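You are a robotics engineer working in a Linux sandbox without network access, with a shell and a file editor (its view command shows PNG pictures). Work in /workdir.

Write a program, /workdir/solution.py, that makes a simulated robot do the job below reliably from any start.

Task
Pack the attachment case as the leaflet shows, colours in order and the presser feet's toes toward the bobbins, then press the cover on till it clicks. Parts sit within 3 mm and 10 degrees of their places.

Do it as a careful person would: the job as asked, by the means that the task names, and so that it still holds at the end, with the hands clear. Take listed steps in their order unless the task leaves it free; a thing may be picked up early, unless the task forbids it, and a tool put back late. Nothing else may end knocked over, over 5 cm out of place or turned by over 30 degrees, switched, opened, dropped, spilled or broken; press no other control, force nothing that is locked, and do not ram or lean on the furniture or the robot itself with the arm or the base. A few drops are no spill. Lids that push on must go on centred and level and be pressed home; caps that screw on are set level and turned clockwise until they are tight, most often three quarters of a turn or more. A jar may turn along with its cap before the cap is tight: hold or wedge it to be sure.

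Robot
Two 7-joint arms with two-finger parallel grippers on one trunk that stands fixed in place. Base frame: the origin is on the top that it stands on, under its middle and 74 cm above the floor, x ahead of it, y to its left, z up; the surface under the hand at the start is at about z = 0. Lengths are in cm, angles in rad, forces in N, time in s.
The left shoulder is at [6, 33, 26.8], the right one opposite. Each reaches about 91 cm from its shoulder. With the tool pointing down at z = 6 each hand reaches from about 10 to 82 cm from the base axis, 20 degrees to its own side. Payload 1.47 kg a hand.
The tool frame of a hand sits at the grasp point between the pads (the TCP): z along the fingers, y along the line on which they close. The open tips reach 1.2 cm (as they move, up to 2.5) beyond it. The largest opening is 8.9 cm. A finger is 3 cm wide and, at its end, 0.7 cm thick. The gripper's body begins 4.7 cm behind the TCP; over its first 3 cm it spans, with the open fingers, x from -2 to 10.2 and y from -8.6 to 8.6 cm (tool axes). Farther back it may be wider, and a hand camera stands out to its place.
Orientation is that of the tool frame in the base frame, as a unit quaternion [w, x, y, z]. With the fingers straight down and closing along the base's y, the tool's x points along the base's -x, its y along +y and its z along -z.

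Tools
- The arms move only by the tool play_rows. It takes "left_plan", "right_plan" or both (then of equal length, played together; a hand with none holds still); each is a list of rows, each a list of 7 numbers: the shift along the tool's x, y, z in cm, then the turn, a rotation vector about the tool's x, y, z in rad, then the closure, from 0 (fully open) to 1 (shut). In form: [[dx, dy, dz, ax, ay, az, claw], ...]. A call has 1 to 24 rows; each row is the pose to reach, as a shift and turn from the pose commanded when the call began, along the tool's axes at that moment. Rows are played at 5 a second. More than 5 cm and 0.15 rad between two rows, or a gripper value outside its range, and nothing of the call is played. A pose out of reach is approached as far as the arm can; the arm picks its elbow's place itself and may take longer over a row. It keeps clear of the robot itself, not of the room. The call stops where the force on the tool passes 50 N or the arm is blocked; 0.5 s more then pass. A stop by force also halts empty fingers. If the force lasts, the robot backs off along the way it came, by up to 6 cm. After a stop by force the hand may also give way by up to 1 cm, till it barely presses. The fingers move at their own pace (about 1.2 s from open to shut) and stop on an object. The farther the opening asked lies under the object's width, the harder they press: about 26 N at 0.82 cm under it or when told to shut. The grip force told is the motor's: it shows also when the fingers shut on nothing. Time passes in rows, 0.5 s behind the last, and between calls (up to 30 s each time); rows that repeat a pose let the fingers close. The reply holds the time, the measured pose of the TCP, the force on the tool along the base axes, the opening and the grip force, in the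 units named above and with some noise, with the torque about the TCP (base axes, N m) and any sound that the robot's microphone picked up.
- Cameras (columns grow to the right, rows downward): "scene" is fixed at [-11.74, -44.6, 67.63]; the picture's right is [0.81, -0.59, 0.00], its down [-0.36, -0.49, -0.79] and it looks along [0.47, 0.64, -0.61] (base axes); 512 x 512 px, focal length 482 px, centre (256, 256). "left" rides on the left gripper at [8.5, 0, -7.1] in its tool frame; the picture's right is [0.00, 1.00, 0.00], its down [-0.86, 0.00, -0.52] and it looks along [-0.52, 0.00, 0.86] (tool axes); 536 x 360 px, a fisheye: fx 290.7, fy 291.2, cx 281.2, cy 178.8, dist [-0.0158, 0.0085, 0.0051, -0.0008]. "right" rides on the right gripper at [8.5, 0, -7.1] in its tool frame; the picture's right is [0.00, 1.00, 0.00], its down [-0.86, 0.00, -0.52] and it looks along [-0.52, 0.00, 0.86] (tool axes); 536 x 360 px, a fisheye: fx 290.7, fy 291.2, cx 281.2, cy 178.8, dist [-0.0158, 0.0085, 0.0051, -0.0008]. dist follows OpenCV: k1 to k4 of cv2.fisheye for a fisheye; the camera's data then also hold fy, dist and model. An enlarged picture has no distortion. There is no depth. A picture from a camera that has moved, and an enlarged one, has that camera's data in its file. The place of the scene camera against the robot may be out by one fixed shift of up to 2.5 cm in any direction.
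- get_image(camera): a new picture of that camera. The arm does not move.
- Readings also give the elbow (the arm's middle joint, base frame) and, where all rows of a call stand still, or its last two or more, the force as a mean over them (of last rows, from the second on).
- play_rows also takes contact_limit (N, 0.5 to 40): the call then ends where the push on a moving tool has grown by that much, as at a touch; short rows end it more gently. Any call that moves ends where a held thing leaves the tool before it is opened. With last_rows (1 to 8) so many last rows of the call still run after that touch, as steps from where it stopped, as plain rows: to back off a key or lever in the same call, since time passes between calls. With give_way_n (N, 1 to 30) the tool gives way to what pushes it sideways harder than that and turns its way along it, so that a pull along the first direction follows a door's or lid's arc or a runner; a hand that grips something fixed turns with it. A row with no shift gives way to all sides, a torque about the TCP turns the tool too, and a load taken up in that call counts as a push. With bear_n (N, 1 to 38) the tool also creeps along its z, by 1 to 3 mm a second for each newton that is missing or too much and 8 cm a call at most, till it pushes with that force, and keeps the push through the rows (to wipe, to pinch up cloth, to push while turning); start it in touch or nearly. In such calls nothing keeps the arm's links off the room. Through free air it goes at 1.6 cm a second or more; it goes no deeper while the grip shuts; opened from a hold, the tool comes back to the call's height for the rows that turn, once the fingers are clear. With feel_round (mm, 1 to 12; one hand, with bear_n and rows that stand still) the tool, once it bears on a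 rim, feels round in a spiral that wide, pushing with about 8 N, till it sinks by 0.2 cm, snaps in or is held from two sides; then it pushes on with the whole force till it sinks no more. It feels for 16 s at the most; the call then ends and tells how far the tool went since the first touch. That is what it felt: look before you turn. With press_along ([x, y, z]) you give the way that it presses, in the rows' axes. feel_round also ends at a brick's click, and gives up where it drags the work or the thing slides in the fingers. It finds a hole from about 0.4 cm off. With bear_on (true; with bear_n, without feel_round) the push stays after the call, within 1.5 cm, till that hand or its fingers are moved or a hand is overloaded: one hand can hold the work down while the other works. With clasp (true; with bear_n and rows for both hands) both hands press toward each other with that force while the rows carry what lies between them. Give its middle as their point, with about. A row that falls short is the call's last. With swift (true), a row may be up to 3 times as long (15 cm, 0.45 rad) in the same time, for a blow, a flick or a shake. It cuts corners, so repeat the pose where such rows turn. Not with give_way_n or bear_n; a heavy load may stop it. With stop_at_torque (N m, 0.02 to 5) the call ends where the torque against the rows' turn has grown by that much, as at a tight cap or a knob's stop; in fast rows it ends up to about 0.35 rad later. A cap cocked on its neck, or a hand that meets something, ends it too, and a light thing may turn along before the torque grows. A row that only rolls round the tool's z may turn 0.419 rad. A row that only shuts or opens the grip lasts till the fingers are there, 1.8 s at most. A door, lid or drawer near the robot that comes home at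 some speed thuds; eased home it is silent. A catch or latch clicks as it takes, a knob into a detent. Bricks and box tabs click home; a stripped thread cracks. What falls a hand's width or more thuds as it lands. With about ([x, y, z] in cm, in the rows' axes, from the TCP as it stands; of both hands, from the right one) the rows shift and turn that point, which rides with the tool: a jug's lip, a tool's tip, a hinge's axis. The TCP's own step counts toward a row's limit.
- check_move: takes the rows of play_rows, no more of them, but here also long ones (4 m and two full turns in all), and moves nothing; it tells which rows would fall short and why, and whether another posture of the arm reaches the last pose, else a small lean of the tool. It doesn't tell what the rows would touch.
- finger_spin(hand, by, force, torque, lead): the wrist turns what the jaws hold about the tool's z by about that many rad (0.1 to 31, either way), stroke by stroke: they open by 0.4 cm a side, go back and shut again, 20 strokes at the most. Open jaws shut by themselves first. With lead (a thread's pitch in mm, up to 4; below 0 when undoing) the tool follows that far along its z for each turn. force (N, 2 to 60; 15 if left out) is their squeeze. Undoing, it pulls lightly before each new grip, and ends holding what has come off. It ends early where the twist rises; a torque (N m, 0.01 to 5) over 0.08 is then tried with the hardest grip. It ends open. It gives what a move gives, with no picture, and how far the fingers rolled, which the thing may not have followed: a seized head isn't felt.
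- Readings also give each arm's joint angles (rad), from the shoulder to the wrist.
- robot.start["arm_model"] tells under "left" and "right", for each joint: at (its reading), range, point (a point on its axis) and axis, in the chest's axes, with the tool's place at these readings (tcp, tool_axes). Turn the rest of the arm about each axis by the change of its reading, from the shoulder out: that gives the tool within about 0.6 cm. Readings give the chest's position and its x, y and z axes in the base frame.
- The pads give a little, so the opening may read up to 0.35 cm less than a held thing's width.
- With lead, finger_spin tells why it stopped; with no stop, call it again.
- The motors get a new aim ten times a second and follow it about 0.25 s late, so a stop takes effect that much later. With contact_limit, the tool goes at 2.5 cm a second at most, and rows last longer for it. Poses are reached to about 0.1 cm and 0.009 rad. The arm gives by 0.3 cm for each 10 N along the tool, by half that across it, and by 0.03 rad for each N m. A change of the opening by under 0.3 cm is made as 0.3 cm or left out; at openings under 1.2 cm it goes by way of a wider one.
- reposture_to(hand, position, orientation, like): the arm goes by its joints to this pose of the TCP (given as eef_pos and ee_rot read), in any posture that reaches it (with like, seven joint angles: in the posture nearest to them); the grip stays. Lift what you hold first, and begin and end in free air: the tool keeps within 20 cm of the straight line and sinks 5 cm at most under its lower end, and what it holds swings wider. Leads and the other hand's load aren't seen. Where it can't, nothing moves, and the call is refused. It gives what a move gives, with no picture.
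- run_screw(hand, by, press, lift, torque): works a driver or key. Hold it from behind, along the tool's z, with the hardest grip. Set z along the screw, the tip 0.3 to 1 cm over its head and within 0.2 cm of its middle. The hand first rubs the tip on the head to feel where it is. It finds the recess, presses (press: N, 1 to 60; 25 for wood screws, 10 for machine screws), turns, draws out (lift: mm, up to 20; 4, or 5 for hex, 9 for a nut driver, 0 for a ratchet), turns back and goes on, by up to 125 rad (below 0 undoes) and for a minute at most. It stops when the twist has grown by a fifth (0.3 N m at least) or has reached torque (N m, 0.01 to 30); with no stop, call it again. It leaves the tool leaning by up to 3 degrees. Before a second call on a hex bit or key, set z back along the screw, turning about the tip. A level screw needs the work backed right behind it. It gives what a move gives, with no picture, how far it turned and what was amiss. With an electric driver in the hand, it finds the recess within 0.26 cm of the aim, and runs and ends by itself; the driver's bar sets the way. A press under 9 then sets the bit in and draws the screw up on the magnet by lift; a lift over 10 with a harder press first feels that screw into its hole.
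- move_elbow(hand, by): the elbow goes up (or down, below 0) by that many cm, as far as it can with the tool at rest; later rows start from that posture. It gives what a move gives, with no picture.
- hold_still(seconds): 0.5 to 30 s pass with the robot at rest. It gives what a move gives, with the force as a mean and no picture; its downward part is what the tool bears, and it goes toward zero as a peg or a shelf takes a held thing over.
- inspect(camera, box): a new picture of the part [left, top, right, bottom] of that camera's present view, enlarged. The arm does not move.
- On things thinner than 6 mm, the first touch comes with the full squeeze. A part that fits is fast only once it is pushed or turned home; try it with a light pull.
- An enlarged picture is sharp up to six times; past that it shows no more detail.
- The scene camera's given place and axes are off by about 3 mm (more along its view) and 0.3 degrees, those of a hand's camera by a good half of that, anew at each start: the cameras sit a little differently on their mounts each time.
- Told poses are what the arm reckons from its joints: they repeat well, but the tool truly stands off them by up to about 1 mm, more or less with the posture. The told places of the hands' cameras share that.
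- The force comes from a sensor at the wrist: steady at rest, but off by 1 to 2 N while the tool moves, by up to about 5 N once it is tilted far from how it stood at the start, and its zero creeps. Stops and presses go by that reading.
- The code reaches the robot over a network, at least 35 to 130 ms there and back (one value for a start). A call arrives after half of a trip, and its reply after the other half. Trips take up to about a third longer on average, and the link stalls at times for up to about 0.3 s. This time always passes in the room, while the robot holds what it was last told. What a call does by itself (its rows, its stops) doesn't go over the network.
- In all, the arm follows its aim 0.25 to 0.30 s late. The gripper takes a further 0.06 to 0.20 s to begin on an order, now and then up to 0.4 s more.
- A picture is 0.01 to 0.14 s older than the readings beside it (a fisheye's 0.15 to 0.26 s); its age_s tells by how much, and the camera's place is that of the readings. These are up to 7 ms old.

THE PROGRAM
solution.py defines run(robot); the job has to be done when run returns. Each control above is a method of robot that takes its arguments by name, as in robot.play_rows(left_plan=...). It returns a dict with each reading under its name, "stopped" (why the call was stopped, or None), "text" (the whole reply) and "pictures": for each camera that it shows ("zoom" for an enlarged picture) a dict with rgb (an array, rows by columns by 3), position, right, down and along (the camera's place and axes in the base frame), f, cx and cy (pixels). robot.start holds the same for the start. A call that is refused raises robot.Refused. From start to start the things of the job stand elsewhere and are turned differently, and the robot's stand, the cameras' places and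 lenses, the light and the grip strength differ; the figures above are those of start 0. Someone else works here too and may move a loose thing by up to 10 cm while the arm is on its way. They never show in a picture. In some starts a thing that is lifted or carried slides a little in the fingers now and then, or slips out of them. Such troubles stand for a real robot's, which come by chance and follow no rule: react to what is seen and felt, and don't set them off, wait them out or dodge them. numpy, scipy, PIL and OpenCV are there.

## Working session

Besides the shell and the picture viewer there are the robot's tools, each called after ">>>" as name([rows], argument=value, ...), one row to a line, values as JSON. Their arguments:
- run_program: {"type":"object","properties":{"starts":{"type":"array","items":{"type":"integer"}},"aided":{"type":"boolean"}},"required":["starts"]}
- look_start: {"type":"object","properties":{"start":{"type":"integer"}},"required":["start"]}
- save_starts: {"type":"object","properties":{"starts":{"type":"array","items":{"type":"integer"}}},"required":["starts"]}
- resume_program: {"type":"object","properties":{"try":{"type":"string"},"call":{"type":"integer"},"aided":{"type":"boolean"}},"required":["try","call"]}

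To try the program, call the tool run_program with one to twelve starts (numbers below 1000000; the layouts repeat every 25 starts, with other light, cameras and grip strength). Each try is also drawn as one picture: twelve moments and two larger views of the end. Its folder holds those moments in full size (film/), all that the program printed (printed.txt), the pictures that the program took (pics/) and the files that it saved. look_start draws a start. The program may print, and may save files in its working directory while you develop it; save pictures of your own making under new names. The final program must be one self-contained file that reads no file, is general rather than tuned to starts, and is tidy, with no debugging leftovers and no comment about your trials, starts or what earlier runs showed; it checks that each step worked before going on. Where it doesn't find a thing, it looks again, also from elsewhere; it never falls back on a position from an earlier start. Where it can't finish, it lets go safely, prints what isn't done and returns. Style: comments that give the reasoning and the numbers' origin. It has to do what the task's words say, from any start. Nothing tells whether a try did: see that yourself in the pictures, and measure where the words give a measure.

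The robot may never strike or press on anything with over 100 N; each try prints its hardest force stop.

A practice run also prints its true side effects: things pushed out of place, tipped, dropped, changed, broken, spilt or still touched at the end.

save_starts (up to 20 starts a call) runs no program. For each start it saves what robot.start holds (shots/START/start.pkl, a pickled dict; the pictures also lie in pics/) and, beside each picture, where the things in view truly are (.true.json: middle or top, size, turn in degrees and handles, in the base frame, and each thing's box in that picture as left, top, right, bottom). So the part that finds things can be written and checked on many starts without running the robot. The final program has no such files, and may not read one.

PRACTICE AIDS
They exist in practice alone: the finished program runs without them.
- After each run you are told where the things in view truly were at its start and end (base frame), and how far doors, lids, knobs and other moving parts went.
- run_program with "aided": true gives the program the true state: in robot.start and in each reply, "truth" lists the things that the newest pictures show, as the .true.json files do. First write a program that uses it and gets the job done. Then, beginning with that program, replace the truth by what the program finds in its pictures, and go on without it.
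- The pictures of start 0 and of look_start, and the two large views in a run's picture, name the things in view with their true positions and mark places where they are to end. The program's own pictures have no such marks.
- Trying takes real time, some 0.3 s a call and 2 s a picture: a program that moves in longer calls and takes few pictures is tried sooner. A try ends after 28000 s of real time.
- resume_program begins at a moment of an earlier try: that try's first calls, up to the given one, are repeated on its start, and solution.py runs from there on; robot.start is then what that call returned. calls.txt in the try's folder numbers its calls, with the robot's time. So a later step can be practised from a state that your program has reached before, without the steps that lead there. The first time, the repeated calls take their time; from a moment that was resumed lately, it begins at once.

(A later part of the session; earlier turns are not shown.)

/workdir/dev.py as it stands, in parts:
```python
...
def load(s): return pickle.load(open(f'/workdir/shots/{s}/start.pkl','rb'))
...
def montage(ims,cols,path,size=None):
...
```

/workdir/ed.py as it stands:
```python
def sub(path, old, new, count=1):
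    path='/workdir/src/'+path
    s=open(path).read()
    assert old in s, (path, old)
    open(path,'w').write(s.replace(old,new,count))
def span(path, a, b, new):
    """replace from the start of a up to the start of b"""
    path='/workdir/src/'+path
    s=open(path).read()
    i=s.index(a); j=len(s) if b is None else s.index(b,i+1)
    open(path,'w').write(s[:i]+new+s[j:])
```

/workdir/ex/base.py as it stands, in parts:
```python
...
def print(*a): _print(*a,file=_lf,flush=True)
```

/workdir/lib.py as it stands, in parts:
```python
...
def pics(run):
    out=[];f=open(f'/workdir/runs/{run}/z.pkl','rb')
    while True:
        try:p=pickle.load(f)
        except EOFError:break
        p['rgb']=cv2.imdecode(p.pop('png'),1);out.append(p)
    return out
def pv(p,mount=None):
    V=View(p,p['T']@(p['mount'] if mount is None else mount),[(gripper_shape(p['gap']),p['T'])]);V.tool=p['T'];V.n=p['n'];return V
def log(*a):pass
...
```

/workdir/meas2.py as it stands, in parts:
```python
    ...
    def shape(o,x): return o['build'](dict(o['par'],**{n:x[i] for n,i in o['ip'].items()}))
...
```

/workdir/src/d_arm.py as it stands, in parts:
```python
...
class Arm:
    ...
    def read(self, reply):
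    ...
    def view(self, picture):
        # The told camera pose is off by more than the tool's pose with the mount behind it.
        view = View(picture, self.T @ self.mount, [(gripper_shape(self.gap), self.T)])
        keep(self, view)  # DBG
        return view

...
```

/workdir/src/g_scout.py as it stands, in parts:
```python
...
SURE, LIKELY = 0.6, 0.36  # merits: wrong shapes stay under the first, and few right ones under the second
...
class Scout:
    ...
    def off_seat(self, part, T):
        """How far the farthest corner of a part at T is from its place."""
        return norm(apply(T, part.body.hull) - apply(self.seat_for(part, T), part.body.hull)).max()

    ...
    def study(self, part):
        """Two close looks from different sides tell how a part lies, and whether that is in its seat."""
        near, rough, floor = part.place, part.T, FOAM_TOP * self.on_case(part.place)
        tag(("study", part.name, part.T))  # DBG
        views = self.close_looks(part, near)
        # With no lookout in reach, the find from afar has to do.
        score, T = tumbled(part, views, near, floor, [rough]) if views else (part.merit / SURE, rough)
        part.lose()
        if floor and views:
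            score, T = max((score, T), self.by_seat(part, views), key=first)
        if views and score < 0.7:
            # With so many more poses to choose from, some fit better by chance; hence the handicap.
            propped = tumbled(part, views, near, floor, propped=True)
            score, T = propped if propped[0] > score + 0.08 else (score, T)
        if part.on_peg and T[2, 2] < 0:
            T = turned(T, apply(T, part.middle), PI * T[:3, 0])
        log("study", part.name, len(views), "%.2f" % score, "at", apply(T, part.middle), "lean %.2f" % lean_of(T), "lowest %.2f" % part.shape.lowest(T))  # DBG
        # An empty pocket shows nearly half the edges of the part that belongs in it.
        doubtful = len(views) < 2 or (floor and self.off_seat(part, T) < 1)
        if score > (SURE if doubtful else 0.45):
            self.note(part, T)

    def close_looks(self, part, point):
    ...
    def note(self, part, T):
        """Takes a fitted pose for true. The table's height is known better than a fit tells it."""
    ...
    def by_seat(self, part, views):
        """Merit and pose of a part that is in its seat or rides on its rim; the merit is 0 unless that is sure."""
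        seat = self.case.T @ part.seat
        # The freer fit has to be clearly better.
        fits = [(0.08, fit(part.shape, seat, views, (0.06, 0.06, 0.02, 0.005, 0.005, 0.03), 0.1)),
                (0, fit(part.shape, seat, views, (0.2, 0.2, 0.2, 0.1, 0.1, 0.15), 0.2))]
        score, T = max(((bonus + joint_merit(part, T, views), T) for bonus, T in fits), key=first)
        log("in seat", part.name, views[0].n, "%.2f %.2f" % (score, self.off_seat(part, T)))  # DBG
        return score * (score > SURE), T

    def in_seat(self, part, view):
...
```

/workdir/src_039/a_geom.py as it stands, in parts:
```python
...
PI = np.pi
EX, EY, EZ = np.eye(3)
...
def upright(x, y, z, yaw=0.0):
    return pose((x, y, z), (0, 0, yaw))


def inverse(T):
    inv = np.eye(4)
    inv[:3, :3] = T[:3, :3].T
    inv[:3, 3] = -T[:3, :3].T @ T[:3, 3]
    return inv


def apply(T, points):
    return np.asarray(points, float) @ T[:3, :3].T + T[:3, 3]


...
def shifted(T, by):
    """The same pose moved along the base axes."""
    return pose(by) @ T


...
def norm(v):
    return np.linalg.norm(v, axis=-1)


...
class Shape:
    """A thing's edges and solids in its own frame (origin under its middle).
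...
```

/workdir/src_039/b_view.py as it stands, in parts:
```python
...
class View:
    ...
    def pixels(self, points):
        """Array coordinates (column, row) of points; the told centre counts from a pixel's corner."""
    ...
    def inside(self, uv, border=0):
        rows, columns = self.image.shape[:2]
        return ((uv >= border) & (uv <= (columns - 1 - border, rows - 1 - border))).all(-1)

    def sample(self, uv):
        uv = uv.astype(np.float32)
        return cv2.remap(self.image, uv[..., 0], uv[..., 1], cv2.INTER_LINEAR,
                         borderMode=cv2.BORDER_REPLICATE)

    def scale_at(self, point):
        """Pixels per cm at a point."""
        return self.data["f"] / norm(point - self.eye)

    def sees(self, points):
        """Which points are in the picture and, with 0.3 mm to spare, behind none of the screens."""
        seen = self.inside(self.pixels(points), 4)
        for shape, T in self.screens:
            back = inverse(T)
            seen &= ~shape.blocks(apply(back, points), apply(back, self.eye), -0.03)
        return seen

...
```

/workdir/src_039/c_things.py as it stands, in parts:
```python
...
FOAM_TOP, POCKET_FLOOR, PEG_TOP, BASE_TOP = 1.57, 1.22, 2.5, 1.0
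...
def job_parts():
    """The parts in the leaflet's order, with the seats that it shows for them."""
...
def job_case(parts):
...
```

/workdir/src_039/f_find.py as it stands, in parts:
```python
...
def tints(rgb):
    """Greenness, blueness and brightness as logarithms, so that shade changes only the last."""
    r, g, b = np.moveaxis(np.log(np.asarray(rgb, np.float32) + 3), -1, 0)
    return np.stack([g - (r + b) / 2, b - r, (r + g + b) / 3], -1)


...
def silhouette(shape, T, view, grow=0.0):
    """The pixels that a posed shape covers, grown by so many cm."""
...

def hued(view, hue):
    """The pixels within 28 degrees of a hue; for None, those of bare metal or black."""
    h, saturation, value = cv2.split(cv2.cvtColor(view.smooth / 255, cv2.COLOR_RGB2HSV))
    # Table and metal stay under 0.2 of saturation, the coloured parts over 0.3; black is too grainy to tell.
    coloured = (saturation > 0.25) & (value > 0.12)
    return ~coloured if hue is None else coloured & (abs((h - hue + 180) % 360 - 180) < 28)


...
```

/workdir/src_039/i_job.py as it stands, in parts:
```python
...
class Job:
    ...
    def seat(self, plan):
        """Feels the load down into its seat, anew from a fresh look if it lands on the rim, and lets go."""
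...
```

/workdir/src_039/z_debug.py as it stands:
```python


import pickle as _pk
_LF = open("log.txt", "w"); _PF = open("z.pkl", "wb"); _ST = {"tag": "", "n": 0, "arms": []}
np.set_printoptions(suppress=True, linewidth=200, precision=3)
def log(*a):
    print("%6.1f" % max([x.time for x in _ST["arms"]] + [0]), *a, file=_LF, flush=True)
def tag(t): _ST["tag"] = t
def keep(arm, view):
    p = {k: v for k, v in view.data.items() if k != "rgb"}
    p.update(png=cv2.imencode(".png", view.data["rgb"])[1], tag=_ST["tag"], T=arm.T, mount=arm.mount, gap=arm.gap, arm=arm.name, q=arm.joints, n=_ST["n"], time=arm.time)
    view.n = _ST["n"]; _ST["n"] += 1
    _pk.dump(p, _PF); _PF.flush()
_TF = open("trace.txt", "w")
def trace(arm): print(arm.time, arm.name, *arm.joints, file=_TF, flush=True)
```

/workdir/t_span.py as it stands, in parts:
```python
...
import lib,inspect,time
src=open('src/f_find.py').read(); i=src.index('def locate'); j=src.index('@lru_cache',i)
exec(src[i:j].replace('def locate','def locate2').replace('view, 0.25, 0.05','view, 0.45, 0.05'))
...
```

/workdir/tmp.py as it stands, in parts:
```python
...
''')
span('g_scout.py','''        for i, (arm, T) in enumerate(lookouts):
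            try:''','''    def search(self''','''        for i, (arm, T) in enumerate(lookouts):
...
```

```bash
cd /workdir && cat > t_fill2.py <<'E'
from lib import *
import sys,re,collections
parts=job_parts(); grey=[p for p in parts if p.hue is None]; S=collections.defaultdict(list)
def slab(view,seat,part,z,more):
    kind,_,_,a,b,_,_=part.shape.solids[0]; s=Shape(1); s.solids.append((kind,0,0,a+more,b+more,z,z)); return silhouette(s,seat,view)
def feats(part,seat,V):
    D=FOAM_TOP-POCKET_FLOOR; out=[]
    t=tints(V.smooth); foam=slab(V,seat,part,D,0.6)&~slab(V,seat,part,D,0.25)
    for m in (-0.1,-0.2):
        fl=slab(V,seat,part,0,m)&slab(V,seat,part,D,m)
        if fl.sum()<20: out+=[np.nan]*5; continue
        b=t[...,2][fl]; y,x=np.nonzero(fl); x=(x-x.mean())/x.std(); y=(y-y.mean())/y.std()
        A=np.c_[x*0+1,x,y,x*x,x*y,y*y]; res=b-A@np.linalg.lstsq(A,b,rcond=None)[0]
        f=np.median(t[foam],0)
        out+=[np.ptp(np.percentile(b,[3,97])),b.std(),res.std(),np.median(b)-f[2],np.median(t[...,1][fl])-f[1]]
    u=V.pixels(apply(seat,part.middle)); r=int(2.2*V.scale_at(seat[:3,3]))
    crop=cv2.getRectSubPix(V.data['rgb'],(2*r,2*r),tuple(map(float,u)))
    return np.array(out),cv2.resize(crop,(130,130))
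for d in sorted(glob.glob('runs/0*')):
    if d[5:8] not in sys.argv[2:] or not os.path.exists(d+'/z.pkl') or d.endswith('039_start703') or int(d.split('start')[1])%2!=int(sys.argv[1]): continue
    L=open(d+'/log.txt').read()
    C={int(m.group(1)):upright(*map(float,m.group(2).split()),-PI/2+float(m.group(3).split()[2])) for m in re.finditer(r'case fit (\d+) \S+ \[(.*?)\] \[(.*?)\]',L) if len(m.group(2).split())==3}
    if not C or 'All parts are packed' not in open(d+'/printed.txt').read(): continue
    after=set()
    for p in pics(d[5:]):
        t=p['tag']
        if isinstance(t,tuple) and t[0]=='after':
            after.add(t[1])
            if t[1] in [q.name for q in grey] and len(t)>2:
                part=next(q for q in grey if q.name==t[1]); S[t[1],'full after'].append((*feats(part,t[2],pv(p)),d[5:],p['n']))
        elif t=='review' and p['n'] in C:
            for part in grey: S[part.name,'full review'].append((*feats(part,C[p['n']]@part.seat,pv(p)),d[5:],p['n']))
        elif (t=='cal' or t[0]=='seat') and p['n'] in C and 'zip foot' not in after and (t=='cal' or 'bobbin' in t[1]):
            for part in grey:
                V=pv(p); T=C[p['n']]@part.seat
                if t!='cal': V.screens.append((parts[0].shape,p['T']@t[2]))
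                if V.sees(apply(T,part.shape.hull)).mean()>0.99: S[part.name,'empty '+('cal' if t=='cal' else 'seat')].append((*feats(part,T,V),d[5:],p['n']))
pickle.dump(dict(S),open('fill%s.pkl'%sys.argv[1],'wb'))
E
cat > t_fill3.py <<'E'
import pickle,numpy as np
from dev import montage
np.set_printoptions(precision=2,suppress=True,linewidth=220)
A,B=(pickle.load(open('/workdir/fill%d.pkl'%i,'rb')) for i in (0,1)); ims=[]
for k in sorted(A):
    v=A[k]+B[k]; a=np.array([x[0] for x in v])
    print(k,len(v),'nan',np.isnan(a).any(1).sum())
    for q in (0,2,50,98,100): print('    ',q,np.nanpercentile(a,q,axis=0))
    o=np.argsort(a[:,7]*(-1 if 'empty' in k[1] else 1)); ims+=[v[i][1] for i in o[:6]]
montage(ims,12,'v.png')
E
R="030 031 032 033 034 035 036 037 038 039 040"; (python t_fill2.py 0 $R & python t_fill2.py 1 $R; wait); python t_fill3.py
```

```text
('bobbin case', 'empty cal') 858 nan 0
     0 [ 0.24  0.07  0.02  0.57 -0.22  0.17  0.05  0.01  0.6  -0.22]
     2 [ 0.26  0.08  0.02  0.6  -0.21  0.19  0.05  0.01  0.63 -0.21]
     50 [ 0.37  0.11  0.03  0.67 -0.19  0.27  0.08  0.02  0.7  -0.19]
     98 [ 0.62  0.18  0.04  0.72 -0.18  0.48  0.14  0.03  0.74 -0.18]
     100 [ 0.76  0.21  0.06  0.75 -0.17  0.63  0.17  0.05  0.77 -0.17]
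('bobbin case', 'empty seat') 146 nan 0
     0 [ 0.21  0.06  0.02  0.6  -0.21  0.16  0.05  0.01  0.63 -0.21]
     2 [ 0.22  0.07  0.02  0.61 -0.21  0.17  0.05  0.01  0.63 -0.21]
     50 [ 0.42  0.12  0.03  0.69 -0.19  0.32  0.09  0.02  0.71 -0.19]
     98 [ 0.61  0.18  0.04  0.77 -0.18  0.48  0.14  0.03  0.79 -0.18]
     100 [ 0.75  0.22  0.04  0.8  -0.18  0.55  0.16  0.03  0.82 -0.18]
('bobbin case', 'full after') 116 nan 0
     0 [ 0.95  0.27  0.15  0.32 -0.11  0.74  0.23  0.13  0.33 -0.12]
     2 [ 1.03  0.29  0.16  0.45 -0.1   0.81  0.24  0.14  0.5  -0.1 ]
     50 [ 1.28  0.38  0.24  0.67 -0.07  1.16  0.34  0.22  0.72 -0.07]
     98 [ 2.18  0.65  0.28  0.85 -0.05  2.02  0.61  0.27  0.9  -0.05]
     100 [ 2.23  0.69  0.3   0.92 -0.04  2.1   0.66  0.28  0.94 -0.05]
('bobbin case', 'full review') 146 nan 0
     0 [ 1.06  0.3   0.12  0.1  -0.1   0.7   0.23  0.11  0.13 -0.1 ]
     2 [ 1.18  0.35  0.13  0.16 -0.08  0.99  0.31  0.12  0.2  -0.08]
     50 [ 1.48  0.46  0.19  0.36 -0.06  1.36  0.43  0.17  0.4  -0.06]
     98 [ 1.96  0.63  0.34  0.89 -0.04  1.89  0.61  0.29  0.92 -0.04]
     100 [ 2.05  0.65  0.36  0.99 -0.03  1.97  0.64  0.31  1.03 -0.02]
('gliding foot', 'empty cal') 430 nan 0
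     0 [ 0.27  0.08  0.02  0.54 -0.22  0.19  0.05  0.01  0.58 -0.22]
     2 [ 0.3   0.09  0.02  0.56 -0.21  0.2   0.06  0.01  0.6  -0.21]
     50 [ 0.4   0.11  0.03  0.64 -0.19  0.29  0.08  0.02  0.67 -0.19]
     98 [ 0.55  0.16  0.04  0.71 -0.18  0.44  0.13  0.03  0.74 -0.18]
     100 [ 0.73  0.22  0.05  0.73 -0.17  0.58  0.18  0.03  0.76 -0.17]
('gliding foot', 'empty seat') 199 nan 0
     0 [ 0.26  0.08  0.02  0.51 -0.22  0.19  0.05  0.01  0.53 -0.22]
     2 [ 0.29  0.08  0.02  0.58 -0.21  0.21  0.06  0.01  0.61 -0.21]
     50 [ 0.44  0.13  0.03  0.69 -0.2   0.34  0.1   0.02  0.72 -0.2 ]
     98 [ 0.6   0.17  0.04  0.77 -0.18  0.46  0.14  0.03  0.79 -0.18]
     100 [ 0.64  0.18  0.04  0.79 -0.18  0.51  0.15  0.04  0.82 -0.18]
('gliding foot', 'full after') 58 nan 0
     0 [ 1.03  0.3   0.21  0.55 -0.15  1.02  0.29  0.22  0.43 -0.15]
     2 [ 1.11  0.31  0.21  0.56 -0.14  1.06  0.3   0.22  0.46 -0.14]
     50 [ 1.32  0.37  0.28  0.76 -0.12  1.23  0.36  0.27  0.73 -0.12]
     98 [ 1.64  0.45  0.34  0.86 -0.11  1.64  0.44  0.36  0.85 -0.11]
     100 [ 1.68  0.47  0.35  0.9  -0.11  1.7   0.45  0.37  0.87 -0.11]
('gliding foot', 'full review') 73 nan 0
     0 [ 0.72  0.22  0.13  0.63 -0.15  0.71  0.22  0.11  0.61 -0.15]
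     2 [ 0.75  0.23  0.15  0.66 -0.14  0.71  0.22  0.14  0.65 -0.14]
     50 [ 0.96  0.3   0.2   0.78 -0.11  0.97  0.29  0.2   0.76 -0.11]
     98 [ 1.49  0.39  0.29  0.89 -0.1   1.55  0.41  0.3   0.86 -0.1 ]
     100 [ 1.52  0.4   0.3   0.91 -0.1   1.58  0.42  0.31  0.9  -0.1 ]
('seam guide', 'empty cal') 430 nan 0
     0 [ 0.24  0.07  0.02  0.6  -0.22  0.17  0.05  0.02  0.63 -0.22]
     2 [ 0.28  0.08  0.03  0.63 -0.21  0.19  0.06  0.02  0.66 -0.21]
     50 [ 0.4   0.12  0.03  0.7  -0.19  0.3   0.09  0.02  0.72 -0.19]
     98 [ 0.59  0.18  0.05  0.74 -0.18  0.46  0.13  0.04  0.76 -0.18]
     100 [ 0.66  0.2   0.05  0.76 -0.17  0.53  0.16  0.04  0.77 -0.17]
('seam guide', 'empty seat') 95 nan 0
     0 [ 0.22  0.06  0.02  0.51 -0.22  0.16  0.05  0.01  0.53 -0.22]
     2 [ 0.22  0.07  0.02  0.55 -0.21  0.16  0.05  0.01  0.56 -0.21]
     50 [ 0.42  0.12  0.03  0.73 -0.2   0.35  0.1   0.03  0.75 -0.2 ]
     98 [ 0.55  0.15  0.05  0.82 -0.19  0.49  0.13  0.03  0.85 -0.18]
     100 [ 0.58  0.17  0.05  0.83 -0.18  0.51  0.14  0.04  0.86 -0.18]
('seam guide', 'full after') 58 nan 0
     0 [ 1.33  0.37  0.21 -0.32 -0.07  1.13  0.28  0.18 -0.33 -0.06]
     2 [ 1.35  0.37  0.22 -0.27 -0.06  1.13  0.29  0.18 -0.28 -0.06]
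     50 [ 1.72  0.45  0.31 -0.08 -0.06  1.34  0.35  0.25 -0.15 -0.05]
     98 [ 1.89  0.48  0.34  0.02 -0.04  1.62  0.39  0.29 -0.05 -0.04]
     100 [ 1.9   0.49  0.36  0.03 -0.04  1.64  0.42  0.31 -0.04 -0.03]
('seam guide', 'full review') 73 nan 0
     0 [ 1.1   0.33  0.18 -0.23 -0.08  0.97  0.29  0.17 -0.28 -0.09]
     2 [ 1.12  0.35  0.19 -0.2  -0.08  1.03  0.3   0.19 -0.27 -0.08]
     50 [ 1.92  0.59  0.36  0.03 -0.06  1.91  0.6   0.32 -0.07 -0.06]
     98 [ 2.33  0.66  0.51  0.19 -0.05  2.36  0.69  0.47  0.19 -0.05]
     100 [ 2.41  0.66  0.53  0.2  -0.04  2.43  0.7   0.49  0.19 -0.04]
('zip foot', 'empty cal') 424 nan 0
     0 [ 0.22  0.07  0.02  0.45 -0.21  0.16  0.05  0.01  0.5  -0.21]
     2 [ 0.26  0.07  0.02  0.5  -0.2   0.18  0.05  0.02  0.54 -0.2 ]
     50 [ 0.37  0.1   0.03  0.58 -0.19  0.27  0.08  0.02  0.62 -0.19]
     98 [ 0.54  0.15  0.05  0.65 -0.17  0.43  0.12  0.04  0.68 -0.18]
     100 [ 0.63  0.17  0.06  0.67 -0.16  0.5   0.14  0.04  0.72 -0.16]
('zip foot', 'empty seat') 158 nan 0
     0 [ 0.28  0.08  0.02  0.54 -0.22  0.2   0.06  0.01  0.56 -0.22]
     2 [ 0.31  0.09  0.02  0.54 -0.21  0.22  0.06  0.01  0.57 -0.21]
     50 [ 0.45  0.13  0.03  0.6  -0.2   0.37  0.11  0.02  0.63 -0.2 ]
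     98 [ 0.65  0.18  0.05  0.7  -0.19  0.56  0.15  0.04  0.73 -0.19]
     100 [ 0.73  0.19  0.06  0.72 -0.18  0.64  0.17  0.05  0.75 -0.18]
('zip foot', 'full after') 58 nan 0
     0 [ 0.98  0.31  0.21  0.36 -0.11  0.98  0.32  0.19  0.31 -0.12]
     2 [ 1.01  0.32  0.22  0.37 -0.11  1.01  0.33  0.19  0.33 -0.11]
     50 [ 1.57  0.48  0.35  0.72 -0.09  1.5   0.46  0.31  0.65 -0.09]
     98 [ 1.91  0.56  0.41  0.84 -0.07  1.79  0.57  0.41  0.77 -0.07]
     100 [ 2.02  0.57  0.42  0.87 -0.07  1.91  0.58  0.44  0.83 -0.07]
('zip foot', 'full review') 73 nan 0
     0 [ 0.75  0.24  0.16  0.5  -0.1   0.71  0.23  0.12  0.42 -0.11]
     2 [ 0.93  0.26  0.16  0.51 -0.1   0.83  0.25  0.13  0.43 -0.1 ]
     50 [ 1.22  0.33  0.27  0.82 -0.08  1.24  0.33  0.26  0.81 -0.08]
     98 [ 1.51  0.39  0.35  1.04 -0.06  1.51  0.41  0.38  1.03 -0.06]
     100 [ 1.54  0.4   0.37  1.05 -0.06  1.57  0.42  0.4   1.03 -0.06]
```

View /workdir/v.png

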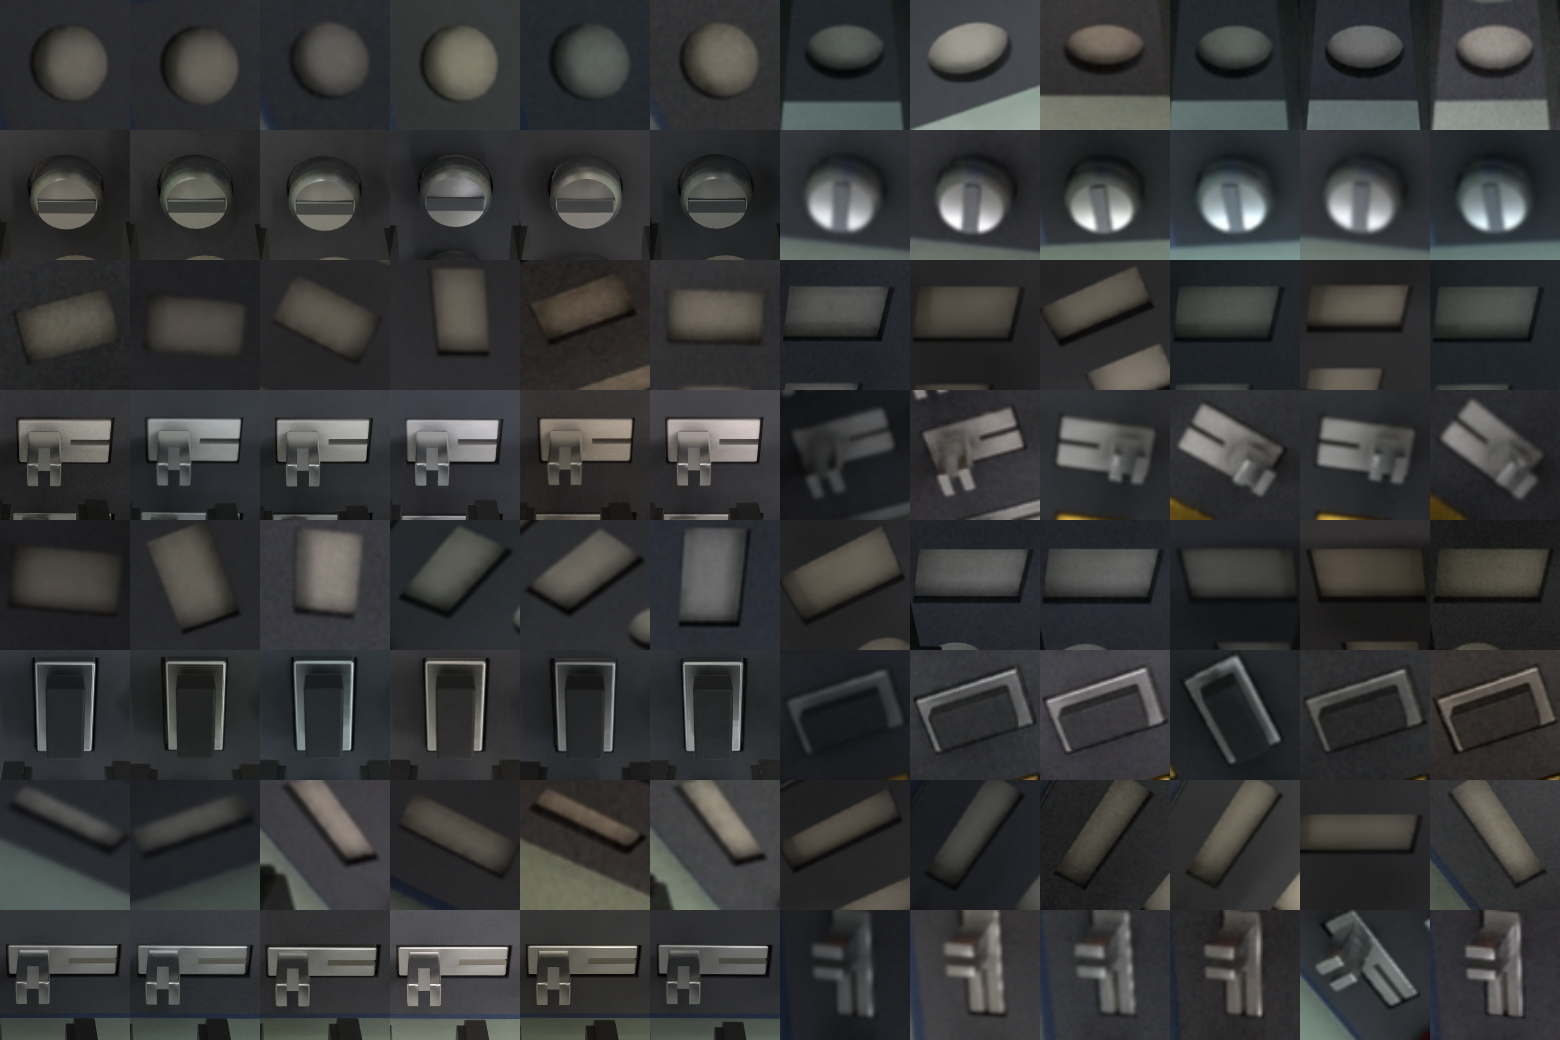

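```bash
cd /workdir && python - <<'E'
from ed import *
sub('f_find.py','''def hued(view, hue):
''','''def floor_pattern(part, seat, view):
    """What is left of the tints on the floor of a part's pocket, as far as that would show, without its shading."""
    half = np.array(part.shape.solids[0][3:5]) - 0.25
    grid = np.mgrid[-1:1:20j, -1:1:20j].reshape(2, -1).T
    floor = np.c_[grid * half, np.zeros(len(grid))]
    sight = apply(inverse(seat), view.eye) - floor
    rim = floor + (FOAM_TOP - POCKET_FLOOR + 0.05) * sight / sight[:, 2:]
    spread = np.linalg.norm([grid, rim[:, :2] / half], 2 if part.round else np.inf, axis=2).max(0)
    shows, uv = (spread <= 1) & view.sees(apply(seat, rim)), view.pixels(apply(seat, floor))
    if shows.sum() < 30 or not view.inside(uv).all():
        return np.zeros((0, 3))
    x, y = grid[shows].T
    shading = np.c_[np.ones_like(x), x, y, x * x, x * y, y * y]
    tint = tints(view.sample(uv[None, shows])[0])
    return tint - shading @ np.linalg.lstsq(shading, tint, rcond=None)[0]


def fills_pocket(part, seat, views):
    """Whether something is in a part's pocket. Empty, its rim and shadows would pass for many of the part's edges."""
    pattern = np.vstack([np.zeros((1, 3))] + [floor_pattern(part, seat, view) for view in views])
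    # A bare floor leaves up to 0.06, a part 0.1 and more.
    return part.on_peg or norm(pattern.std(0)) > 0.08


def hued(view, hue):
''')
E
cat > t_fill2.py <<'E'
from lib import *
import sys,re,collections
rng=np.random.default_rng(0)
parts=job_parts(); grey=[p for p in parts if not p.on_peg]; S=collections.defaultdict(list)
def feats(part,seat,V):
    out=[]
    for sd in (0,0.05,0.1):
        r=floor_pattern(part,shifted(seat,rng.normal(0,sd,3)*(1,1,0)),V); out.append(norm(r.std(0)) if len(r) else np.nan)
    u=V.pixels(apply(seat,part.middle)); r=int(2.8*V.scale_at(seat[:3,3]))
    crop=cv2.getRectSubPix(V.data['rgb'],(2*r,2*r),tuple(map(float,u)))
    return np.array(out),cv2.resize(crop,(130,130))
def scr(V,C,part,full):
    V.screens[1:]=[(job_case(parts).body,C)]+[(q.body,C@q.seat) for q in parts if q is not part and full(q)]; return V
for d in sorted(glob.glob('runs/0*')):
    if d[5:8] not in sys.argv[2:] or not os.path.exists(d+'/z.pkl') or d.endswith('039_start703') or int(d.split('start')[1])%2!=int(sys.argv[1]): continue
    L=open(d+'/log.txt').read()
    C={int(m.group(1)):upright(*map(float,m.group(2).split()),-PI/2+float(m.group(3).split()[2])) for m in re.finditer(r'case fit (\d+) \S+ \[(.*?)\] \[(.*?)\]',L) if len(m.group(2).split())==3}
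    if not C or 'All parts are packed' not in open(d+'/printed.txt').read(): continue
    after=set()
    for p in pics(d[5:]):
        t=p['tag']
        if isinstance(t,tuple) and t[0]=='after':
            after.add(t[1])
            if t[1] in [q.name for q in grey] and len(t)>2:
                part=next(q for q in grey if q.name==t[1]); S[t[1],'full after'].append((*feats(part,t[2],scr(pv(p),t[2]@inverse(part.seat),part,lambda q:q.name in after and q.name!='bobbin case')),d[5:],p['n']))
        elif t=='review' and p['n'] in C:
            V=pv(p)
            for part in grey: S[part.name,'full review'].append((*feats(part,C[p['n']]@part.seat,scr(V,C[p['n']],part,lambda q:True)),d[5:],p['n']))
        elif (t=='cal' or t[0]=='seat') and p['n'] in C and 'zip foot' not in after and (t=='cal' or 'bobbin' in t[1]):
            V=scr(pv(p),C[p['n']],None,lambda q:q.name in after)
            if t!='cal': V.screens.append((parts[0].shape,p['T']@t[2]))
            for part in grey:
                T=C[p['n']]@part.seat
                if V.sees(apply(T,part.shape.hull*(1,1,0)+0.45*EZ)).mean()>0.99: S[part.name,'empty '+('cal' if t=='cal' else 'seat')].append((*feats(part,T,V),d[5:],p['n']))
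pickle.dump(dict(S),open('fill%s.pkl'%sys.argv[1],'wb'))
E
cat > t_fill3.py <<'E'
import pickle,numpy as np
np.set_printoptions(precision=3,suppress=True,linewidth=220)
A,B=(pickle.load(open('/workdir/fill%d.pkl'%i,'rb')) for i in (0,1))
for k in sorted(A):
    v=A[k]+B.get(k,[]); a=np.array([x[0] for x in v]); e='empty' in k[1]
    print('%-36s'%' '.join(k),'%4d'%len(v),'nan',np.isnan(a).sum(0),'ext',np.nanpercentile(a,100*e,axis=0),'2%',np.nanpercentile(a,98 if e else 2,axis=0),'med',np.nanmedian(a,0))
E
R="030 031 032 033 034 035 036 037 038 039 040"; (python t_fill2.py 0 $R & python t_fill2.py 1 $R; wait); python t_fill3.py
```

```text
bobbin case empty cal                 860 nan [0 0 0] ext [0.042 0.053 0.063] 2% [0.033 0.033 0.037] med [0.021 0.021 0.022]
bobbin case empty seat                150 nan [0 0 0] ext [0.033 0.034 0.04 ] 2% [0.032 0.032 0.033] med [0.021 0.021 0.021]
bobbin case full after                116 nan [0 0 0] ext [0.108 0.121 0.135] 2% [0.138 0.143 0.139] med [0.223 0.221 0.223]
bobbin case full review               146 nan [0 0 0] ext [0.123 0.123 0.123] 2% [0.131 0.135 0.135] med [0.187 0.187 0.187]
gliding foot empty cal                430 nan [0 0 0] ext [0.042 0.043 0.097] 2% [0.034 0.036 0.041] med [0.024 0.024 0.025]
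gliding foot empty seat               199 nan [0 0 0] ext [0.041 0.04  0.049] 2% [0.039 0.039 0.04 ] med [0.024 0.024 0.024]
gliding foot full after                58 nan [0 0 0] ext [0.224 0.222 0.205] 2% [0.23  0.228 0.213] med [0.292 0.285 0.286]
gliding foot full review               73 nan [0 0 0] ext [0.131 0.131 0.134] 2% [0.183 0.181 0.179] med [0.267 0.269 0.273]
hemming foot empty cal                430 nan [0 0 0] ext [0.045 0.047 0.06 ] 2% [0.038 0.04  0.044] med [0.025 0.025 0.027]
hemming foot empty seat               142 nan [0 0 0] ext [0.045 0.047 0.067] 2% [0.044 0.043 0.049] med [0.029 0.029 0.031]
hemming foot full after                58 nan [0 0 0] ext [0.271 0.262 0.253] 2% [0.278 0.264 0.262] med [0.339 0.337 0.349]
hemming foot full review               73 nan [0 0 0] ext [0.262 0.268 0.244] 2% [0.281 0.292 0.282] med [0.445 0.439 0.433]
oil bottle empty cal                  430 nan [0 0 0] ext [0.049 0.048 0.065] 2% [0.035 0.036 0.04 ] med [0.023 0.023 0.024]
oil bottle empty seat                  44 nan [0 0 0] ext [0.036 0.037 0.037] 2% [0.036 0.036 0.037] med [0.025 0.026 0.024]
oil bottle full after                  58 nan [0 0 0] ext [0.052 0.05  0.05 ] 2% [0.055 0.054 0.054] med [0.074 0.074 0.075]
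oil bottle full review                 73 nan [0 0 0] ext [0.086 0.071 0.057] 2% [0.089 0.083 0.061] med [0.136 0.136 0.136]
orange needle pack empty cal          420 nan [0 0 0] ext [0.063 0.071 0.088] 2% [0.057 0.059 0.069] med [0.034 0.034 0.036]
orange needle pack empty seat           4 nan [0 0 0] ext [0.028 0.039 0.053] 2% [0.028 0.038 0.051] med [0.025 0.029 0.025]
orange needle pack full after          58 nan [0 0 0] ext [0.231 0.201 0.206] 2% [0.239 0.21  0.212] med [0.319 0.325 0.317]
orange needle pack full review         73 nan [0 0 0] ext [0.279 0.262 0.269] 2% [0.283 0.278 0.275] med [0.367 0.359 0.361]
purple needle pack empty cal          430 nan [0 0 0] ext [0.064 0.078 0.224] 2% [0.058 0.06  0.071] med [0.035 0.036 0.037]
purple needle pack empty seat          71 nan [0 0 0] ext [0.048 0.054 0.07 ] 2% [0.046 0.052 0.052] med [0.033 0.03  0.03 ]
purple needle pack full after          59 nan [0 0 0] ext [0.248 0.247 0.253] 2% [0.263 0.258 0.259] med [0.32  0.33  0.332]
purple needle pack full review         73 nan [0 0 0] ext [0.216 0.212 0.22 ] 2% [0.231 0.219 0.227] med [0.284 0.281 0.291]
seam guide empty cal                  430 nan [0 0 0] ext [0.043 0.048 0.071] 2% [0.038 0.041 0.047] med [0.026 0.027 0.028]
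seam guide empty seat                  95 nan [0 0 0] ext [0.043 0.046 0.048] 2% [0.04  0.043 0.047] med [0.027 0.027 0.027]
seam guide full after                  58 nan [0 0 0] ext [0.156 0.153 0.147] 2% [0.161 0.155 0.159] med [0.235 0.243 0.242]
seam guide full review                 73 nan [0 0 0] ext [0.196 0.195 0.191] 2% [0.227 0.213 0.212] med [0.346 0.352 0.35 ]
zip foot empty cal                    430 nan [0 0 0] ext [0.046 0.048 0.086] 2% [0.041 0.044 0.053] med [0.027 0.028 0.029]
zip foot empty seat                   158 nan [0 0 0] ext [0.054 0.056 0.064] 2% [0.045 0.047 0.047] med [0.028 0.028 0.028]
zip foot full after                    58 nan [0 0 0] ext [0.196 0.186 0.136] 2% [0.2   0.191 0.17 ] med [0.337 0.295 0.285]
zip foot full review                   73 nan [0 0 0] ext [0.124 0.125 0.1  ] 2% [0.146 0.14  0.128] med [0.319 0.325 0.311]
```

```bash
cd /workdir && python - <<'E'
from ed import *
span('f_find.py','def fills_pocket(','def hued(','''def fills_pocket(part, seat, views):
    """Whether something is in a part's pocket. Empty, its rim and shadows would pass for many of the part's edges."""
    # Bobbins have no pocket; the oil bottle is as smooth as the floor, but too tall to be mistaken for it.
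    if part.round and part.hue is not None:
        return True
    pattern = np.vstack([np.zeros((1, 3))] + [floor_pattern(part, seat, view) for view in views])
    # A bare floor's grain leaves up to 0.07; slots, latches and letters leave 0.11 and more.
    return norm(pattern.std(0)) > 0.09


''')
sub('g_scout.py','''        # An empty pocket shows nearly half the edges of the part that belongs in it.
        doubtful = len(views) < 2 or (floor and self.off_seat(part, T) < 1)
        if score > (SURE if doubtful else 0.45):
            self.note(part, T)
''','''        if floor and self.off_seat(part, T) < 1 and not fills_pocket(part, self.case.T @ part.seat, views):
            return
        if score > (0.45 if len(views) > 1 else SURE):
            self.note(part, T)
''')
sub('g_scout.py','''        return score * (score > SURE), T
''','''        return score * (score > SURE and fills_pocket(part, seat, views)), T
''')
sub('g_scout.py','''self.off_seat(part, T)))  # DBG
        return score''','''self.off_seat(part, T)), "" if fills_pocket(part, seat, views) else "EMPTY")  # DBG
        return score''')
E
sed -n '/def study(self/,/def see_again/p' src/g_scout.py; python build.py debug x_703.py
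```

```text
    def study(self, part):
        """Two close looks from different sides tell how a part lies, and whether that is in its seat."""
        near, rough, floor = part.place, part.T, FOAM_TOP * self.on_case(part.place)
        tag(("study", part.name, part.T))  # DBG
        views = self.close_looks(part, near)
        # With no lookout in reach, the find from afar has to do.
        score, T = tumbled(part, views, near, floor, [rough]) if views else (part.merit / SURE, rough)
        part.lose()
        if floor and views:
            score, T = max((score, T), self.by_seat(part, views), key=first)
        if views and score < 0.7:
            # With so many more poses to choose from, some fit better by chance; hence the handicap.
            propped = tumbled(part, views, near, floor, propped=True)
            score, T = propped if propped[0] > score + 0.08 else (score, T)
        if part.on_peg and T[2, 2] < 0:
            T = turned(T, apply(T, part.middle), PI * T[:3, 0])
        log("study", part.name, len(views), "%.2f" % score, "at", apply(T, part.middle), "lean %.2f" % lean_of(T), "lowest %.2f" % part.shape.lowest(T))  # DBG
        if floor and self.off_seat(part, T) < 1 and not fills_pocket(part, self.case.T @ part.seat, views):
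            return
        if score > (0.45 if len(views) > 1 else SURE):
            self.note(part, T)

    def close_looks(self, part, point):
        return [self.screened(arm.zoom(point, 4), part, point) for arm in islice(self.visit(self.around(point, 21)), 2)]

    def note(self, part, T):
        """Takes a fitted pose for true. The table's height is known better than a fit tells it."""
        points = apply(T, part.body.skin(0.4))
        borne = any(distances(body, points).min() < 0.5 for body in self.room.fixed() + self.room.loose([part]))
        if abs(part.shape.lowest(T)) < (0.25 if borne else 0.7):
            level = upright(*apply(T, part.middle)[:2], part.middle[2], yaw_of(T)) @ pose(-part.middle)
            T = level if lean_of(T) < 0.12 else shifted(T, -part.shape.lowest(T) * EZ)
        part.packed = self.is_seated(part, T)
        part.T, part.merit = self.case.T @ part.seat if part.packed else T, 1.0

    def is_seated(self, part, T):
        # The task allows 3 mm; on the rim, a corner is 3.5 mm up.
        return self.case.T is not None and self.off_seat(part, T) < 0.27

    def by_seat(self, part, views):
        """Merit and pose of a part that is in its seat or rides on its rim; the merit is 0 unless that is sure."""
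        seat = self.case.T @ part.seat
        # The freer fit has to be clearly better.
        fits = [(0.08, fit(part.shape, seat, views, (0.06, 0.06, 0.02, 0.005, 0.005, 0.03), 0.1)),
                (0, fit(part.shape, seat, views, (0.2, 0.2, 0.2, 0.1, 0.1, 0.15), 0.2))]
        score, T = max(((bonus + joint_merit(part, T, views), T) for bonus, T in fits), key=first)
        log("in seat", part.name, views[0].n, "%.2f %.2f" % (score, self.off_seat(part, T)), "" if fills_pocket(part, seat, views) else "EMPTY")  # DBG
        return score * (score > SURE and fills_pocket(part, seat, views)), T

    def in_seat(self, part, view):
        """Whether one picture shows a part in its seat; if so, it counts as packed."""
        score, T = self.by_seat(part, [self.screened(view, part, part.place)])
        if score and self.is_seated(part, T):
            self.note(part, T)
            return True
        return False

    def see_again(self, arm, part):
debug 2646 lines
```

>>> resume_program(try="039_start703", call=543)

```text
start 703: the program ran to its end; ended at 1033 s after 116 calls; force stops 0; side effects: none; picture: runs/042_start703/film.png
truly, at the start (base frame, cm): plastic bobbin middle [9.2, -19.4, 0.5], turned 35.0 degrees; plastic bobbin middle [36.8, -36.1, 0.5], turned 25.0 degrees; plastic bobbin middle [40.6, -55.4, 0.5], turned -89.0 degrees; plastic bobbin middle [54.4, -36.9, 0.5], turned -165.0 degrees; bobbin case middle [19.3, -41.0, 0.7], turned 99.0 degrees; bobbin case middle [40.0, -44.4, 0.7], turned 173.0 degrees; zip foot middle [31.5, -38.8, 1.2], turned -19.0 degrees; gliding foot middle [22.7, -34.6, 1.2], turned -65.0 degrees; hemming foot middle [49.5, -34.7, 1.2], turned -122.0 degrees; needle pack middle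 [33.6, -29.1, 0.8], turned 101.0 degrees; needle pack middle [18.7, -2.3, 0.8], turned -136.0 degrees; oil bottle middle [14.6, -21.0, 2.1], turned -59.0 degrees; seam guide middle [25.5, -50.9, 0.8], turned -115.0 degrees; clear cover middle [20.0, 14.5, 3.5], turned 23.0 degrees; case leaflet middle [52.8, -6.6, 13.3], turned -83.0 degrees; felt washer middle [0.5, -78.2, 1.9], turned -90.0 degrees
truly, at the end (base frame, cm): plastic bobbin middle [26.5, -4.0, 2.1], turned 16.0 degrees; plastic bobbin middle [26.5, -7.6, 2.1], turned 174.0 degrees; plastic bobbin middle [26.5, -11.2, 2.1], turned 1.0 degrees; plastic bobbin middle [26.5, -14.8, 2.1], turned -67.0 degrees; bobbin case middle [30.8, -18.9, 1.9], turned 90.0 degrees; bobbin case middle [26.7, -18.9, 1.9], turned -88.0 degrees; zip foot middle [30.8, -3.8, 2.4], turned -90.0 degrees; gliding foot middle [30.8, -7.4, 2.4], turned -90.0 degrees; hemming foot middle [30.8, -11.0, 2.4], turned -90.0 degrees; needle pack middle [35.4, -5.1, 2.0], turned 90.0 degrees; needle pack middle [35.4, -11.2, 2.0], turned -90.0 degrees; oil bottle middle [35.1, -18.5, 3.3], turned -98.0 degrees; seam guide middle [30.8, -15.0, 2.0], turned 90.0 degrees; clear cover middle [31.0, -11.5, 4.5], turned -90.0 degrees; winder leaflet middle [37.9, -95.0, 13.3], turned -90.0 degrees
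[] True
```

```bash
cd /workdir && ls && wc -l src/*.py && cp -r src src_042 && ls -d 0* tries runs 2>/dev/null | tail -20
```

```text
build.py
dev.py
ed.py
ex
fill0.pkl
fill1.pkl
g703.pkl
kin_test.py
lib.py
m_case.py
m_case2.py
m_parts.py
m_parts2.py
maps.py
meas.py
meas2.py
mont.py
pics
rep.py
runs
shots
sim.py
sim_a.txt
sim_b.txt
solution.py
src
src_031
src_033
src_039
src_old
start0
t_041.py
t_703.py
t_703b.py
t_703c.py
t_703d.py
t_begin.py
t_bias.py
t_bias2.py
t_blob.py
t_cal.py
t_cal2.py
t_case.py
t_case2.py
t_case3.py
t_clear.py
t_cls.py
t_fall.py
t_fill.py
t_fill2.py
t_fill3.py
t_fing.py
t_grip.py
t_hand.py
t_held.py
t_held2.py
t_heldstat.py
t_leaf.py
t_leaf2.py
t_links.py
t_margins.py
t_nearwall.py
t_odd.py
t_off.py
t_probes.py
t_seat.py
t_shift.py
t_short.py
t_span.py
t_starts.py
t_stray.py
t_study.py
t_survey.py
t_thru.py
t_trace.py
t_tumble.py
t_unused.py
t_wall.py
tmp.py
v
v.png
x_703.py
   284 src/a_geom.py
   166 src/b_view.py
   226 src/c_things.py
   265 src/d_arm.py
   307 src/e_room.py
   334 src/f_find.py
   421 src/g_scout.py
   279 src/h_plan.py
   325 src/i_job.py
    15 src/z_debug.py
  2622 total
runs
```

```bash
cd /workdir && cat build.py && cat rep.py && cat t_begin.py | head -60
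```

```text
import glob,sys
mode=sys.argv[1] if len(sys.argv)>1 else 'debug'
files=sorted(glob.glob('/workdir/src/[a-y]_*.py'))
if mode=='final':
    out=''.join(l for f in files for l in open(f) if not l.rstrip().endswith('# DBG'))
else:
    out=''.join(open(f).read() for f in files+['/workdir/src/z_debug.py']+sys.argv[2:])
compile(out,'solution.py','exec')
open('/workdir/solution.py','w').write(out);print(mode,out.count('\n'),'lines')
import sys,glob,re
for f in sorted(glob.glob('runs/%s*/log.txt'%sys.argv[1])):
    L=open(f).read().split('\n'); print('---',f[5:-8])
    pr=[l for l in L if ' probe ' in l]
    print('  probes',len(pr),'survey',[l.split()[2] for l in L if ' survey ' in l],'covercase',[l.split()[4] for l in L if 'case fit' in l][-1],'failopts',sum(l.endswith('None') and 'option' in l for l in L))
    for l in L:
        if re.search('MISHAP|DROP|REFUSED| pull |press 40|study|check |replan|gone',l) or ('STOP' in l and 'as was asked' not in l and 'left the tool' not in l) or ('HEARD' in l and 'HEARD None' not in l and 'snap' not in l): print('  ',l[:150])
from sim import *
import os
ns=[int(a) for a in sys.argv[1:]] or sorted(int(d) for d in os.listdir('shots') if os.path.exists(f'shots/{d}/start.pkl'))
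for n in ns:
    LOG.clear(); s=Sim(n,np.random.default_rng(0),0); job=Job(s); sc=job.scout; r=sc.room
    mins=[99]; ap=[99]
    def body(a):
        mins.append((s.high-Room.balls(a,a.joints)[:,:2]).min()); o=[x for x in s.arms.values() if x is not a][0]
        ap.append(norm(Room.balls(a,a.joints)[:,None]-Room.balls(o,o.joints)).min())
    s.body=body; res=[]
    class Stop(Exception): pass
    def look(arm):
        if abs(wrap(heading(arm.T)-arm.side*PI/2))<0.1:
            res.append(arm.name[0]+'out%s'%arm.T[:2,3].round().astype(int))
            if arm.side>0: r.high[1]=max(r.high[1],min(s.high[1],arm.T[1,3]+70))
            else: r.low[1]=min(r.low[1],max(s.low[1],arm.T[1,3]-70))
        return None
    RealChart=lib.Chart; Arm.look=look
    rw=Room.widen; r.widen=lambda c,*a: rw(r,c,*a) if c is not None else None
    lib.Chart=lambda v,*a: None if v is None else RealChart(v,*a)
    sc.take_in=lambda arm,z: res.append(arm.name[0]+'back')
    def stop(*a): raise Stop
    sc.missing=stop; lib.np_sign=None
    try: job.begin()
    except (Stop,AttributeError): pass
    except Mishap as e: res.append('MISHAP %s'%e)
    lib.Chart=RealChart
    p0=[np.round(s.start[k+'_eef_pos'][:2]).astype(int) for k in('left','right')]
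    moved=any('%sout%s'%(k,p) not in res for k,p in zip('lr',p0))
    if len(res)!=4 or min(mins)<7 or min(ap)<11.5 or s.hits or len(ns)<10 or r.high[0]>s.high[0]+1.5: print(n,n%25,res,'wall %.1f apart %.1f'%(min(mins),min(ap)),set(s.hits) or '',r.high-s.high,flush=True)
    if len(ns)==1: print('\n'.join(l[:200] for l in LOG[:30])); print(r.low,r.high)
```

```bash
cd /workdir && ls -d src_04* ; ls runs | tail -8; python rep.py 042; timeout 500 python t_begin.py | tail -30
```

```text
src_042
039_start708
039_start709
039_start710
039_start711
040_start703
040_start704
041_start703
042_start703
--- 042_start703
  probes 3 survey [] covercase 0.60 failopts 0
    868.5 study seam guide 2 0.28 at [32.888 -7.404  4.617] lean 1.63 lowest 2.92
    902.8 study seam guide 2 0.46 at [ 29.41  -19.317   2.081] lean 1.73 lowest 1.10
    962.7 study seam guide 2 0.77 at [ 37.031 -38.157   0.808] lean 0.00 lowest 0.00
9 9 ['lout[53 -1]', 'rout[ 41 -49]', 'lback', 'rback'] wall 4.4 apart 33.9  [-0.5  0. ]
414 14 ['lout[49 32]', 'rout[ 45 -13]', 'lback', 'rback'] wall 6.2 apart 29.0  [0. 0.]
537 12 ['lout[53  5]', 'rout[ 46 -45]', 'lback', 'rback'] wall 4.6 apart 34.3  [ 0.    -3.098]
```

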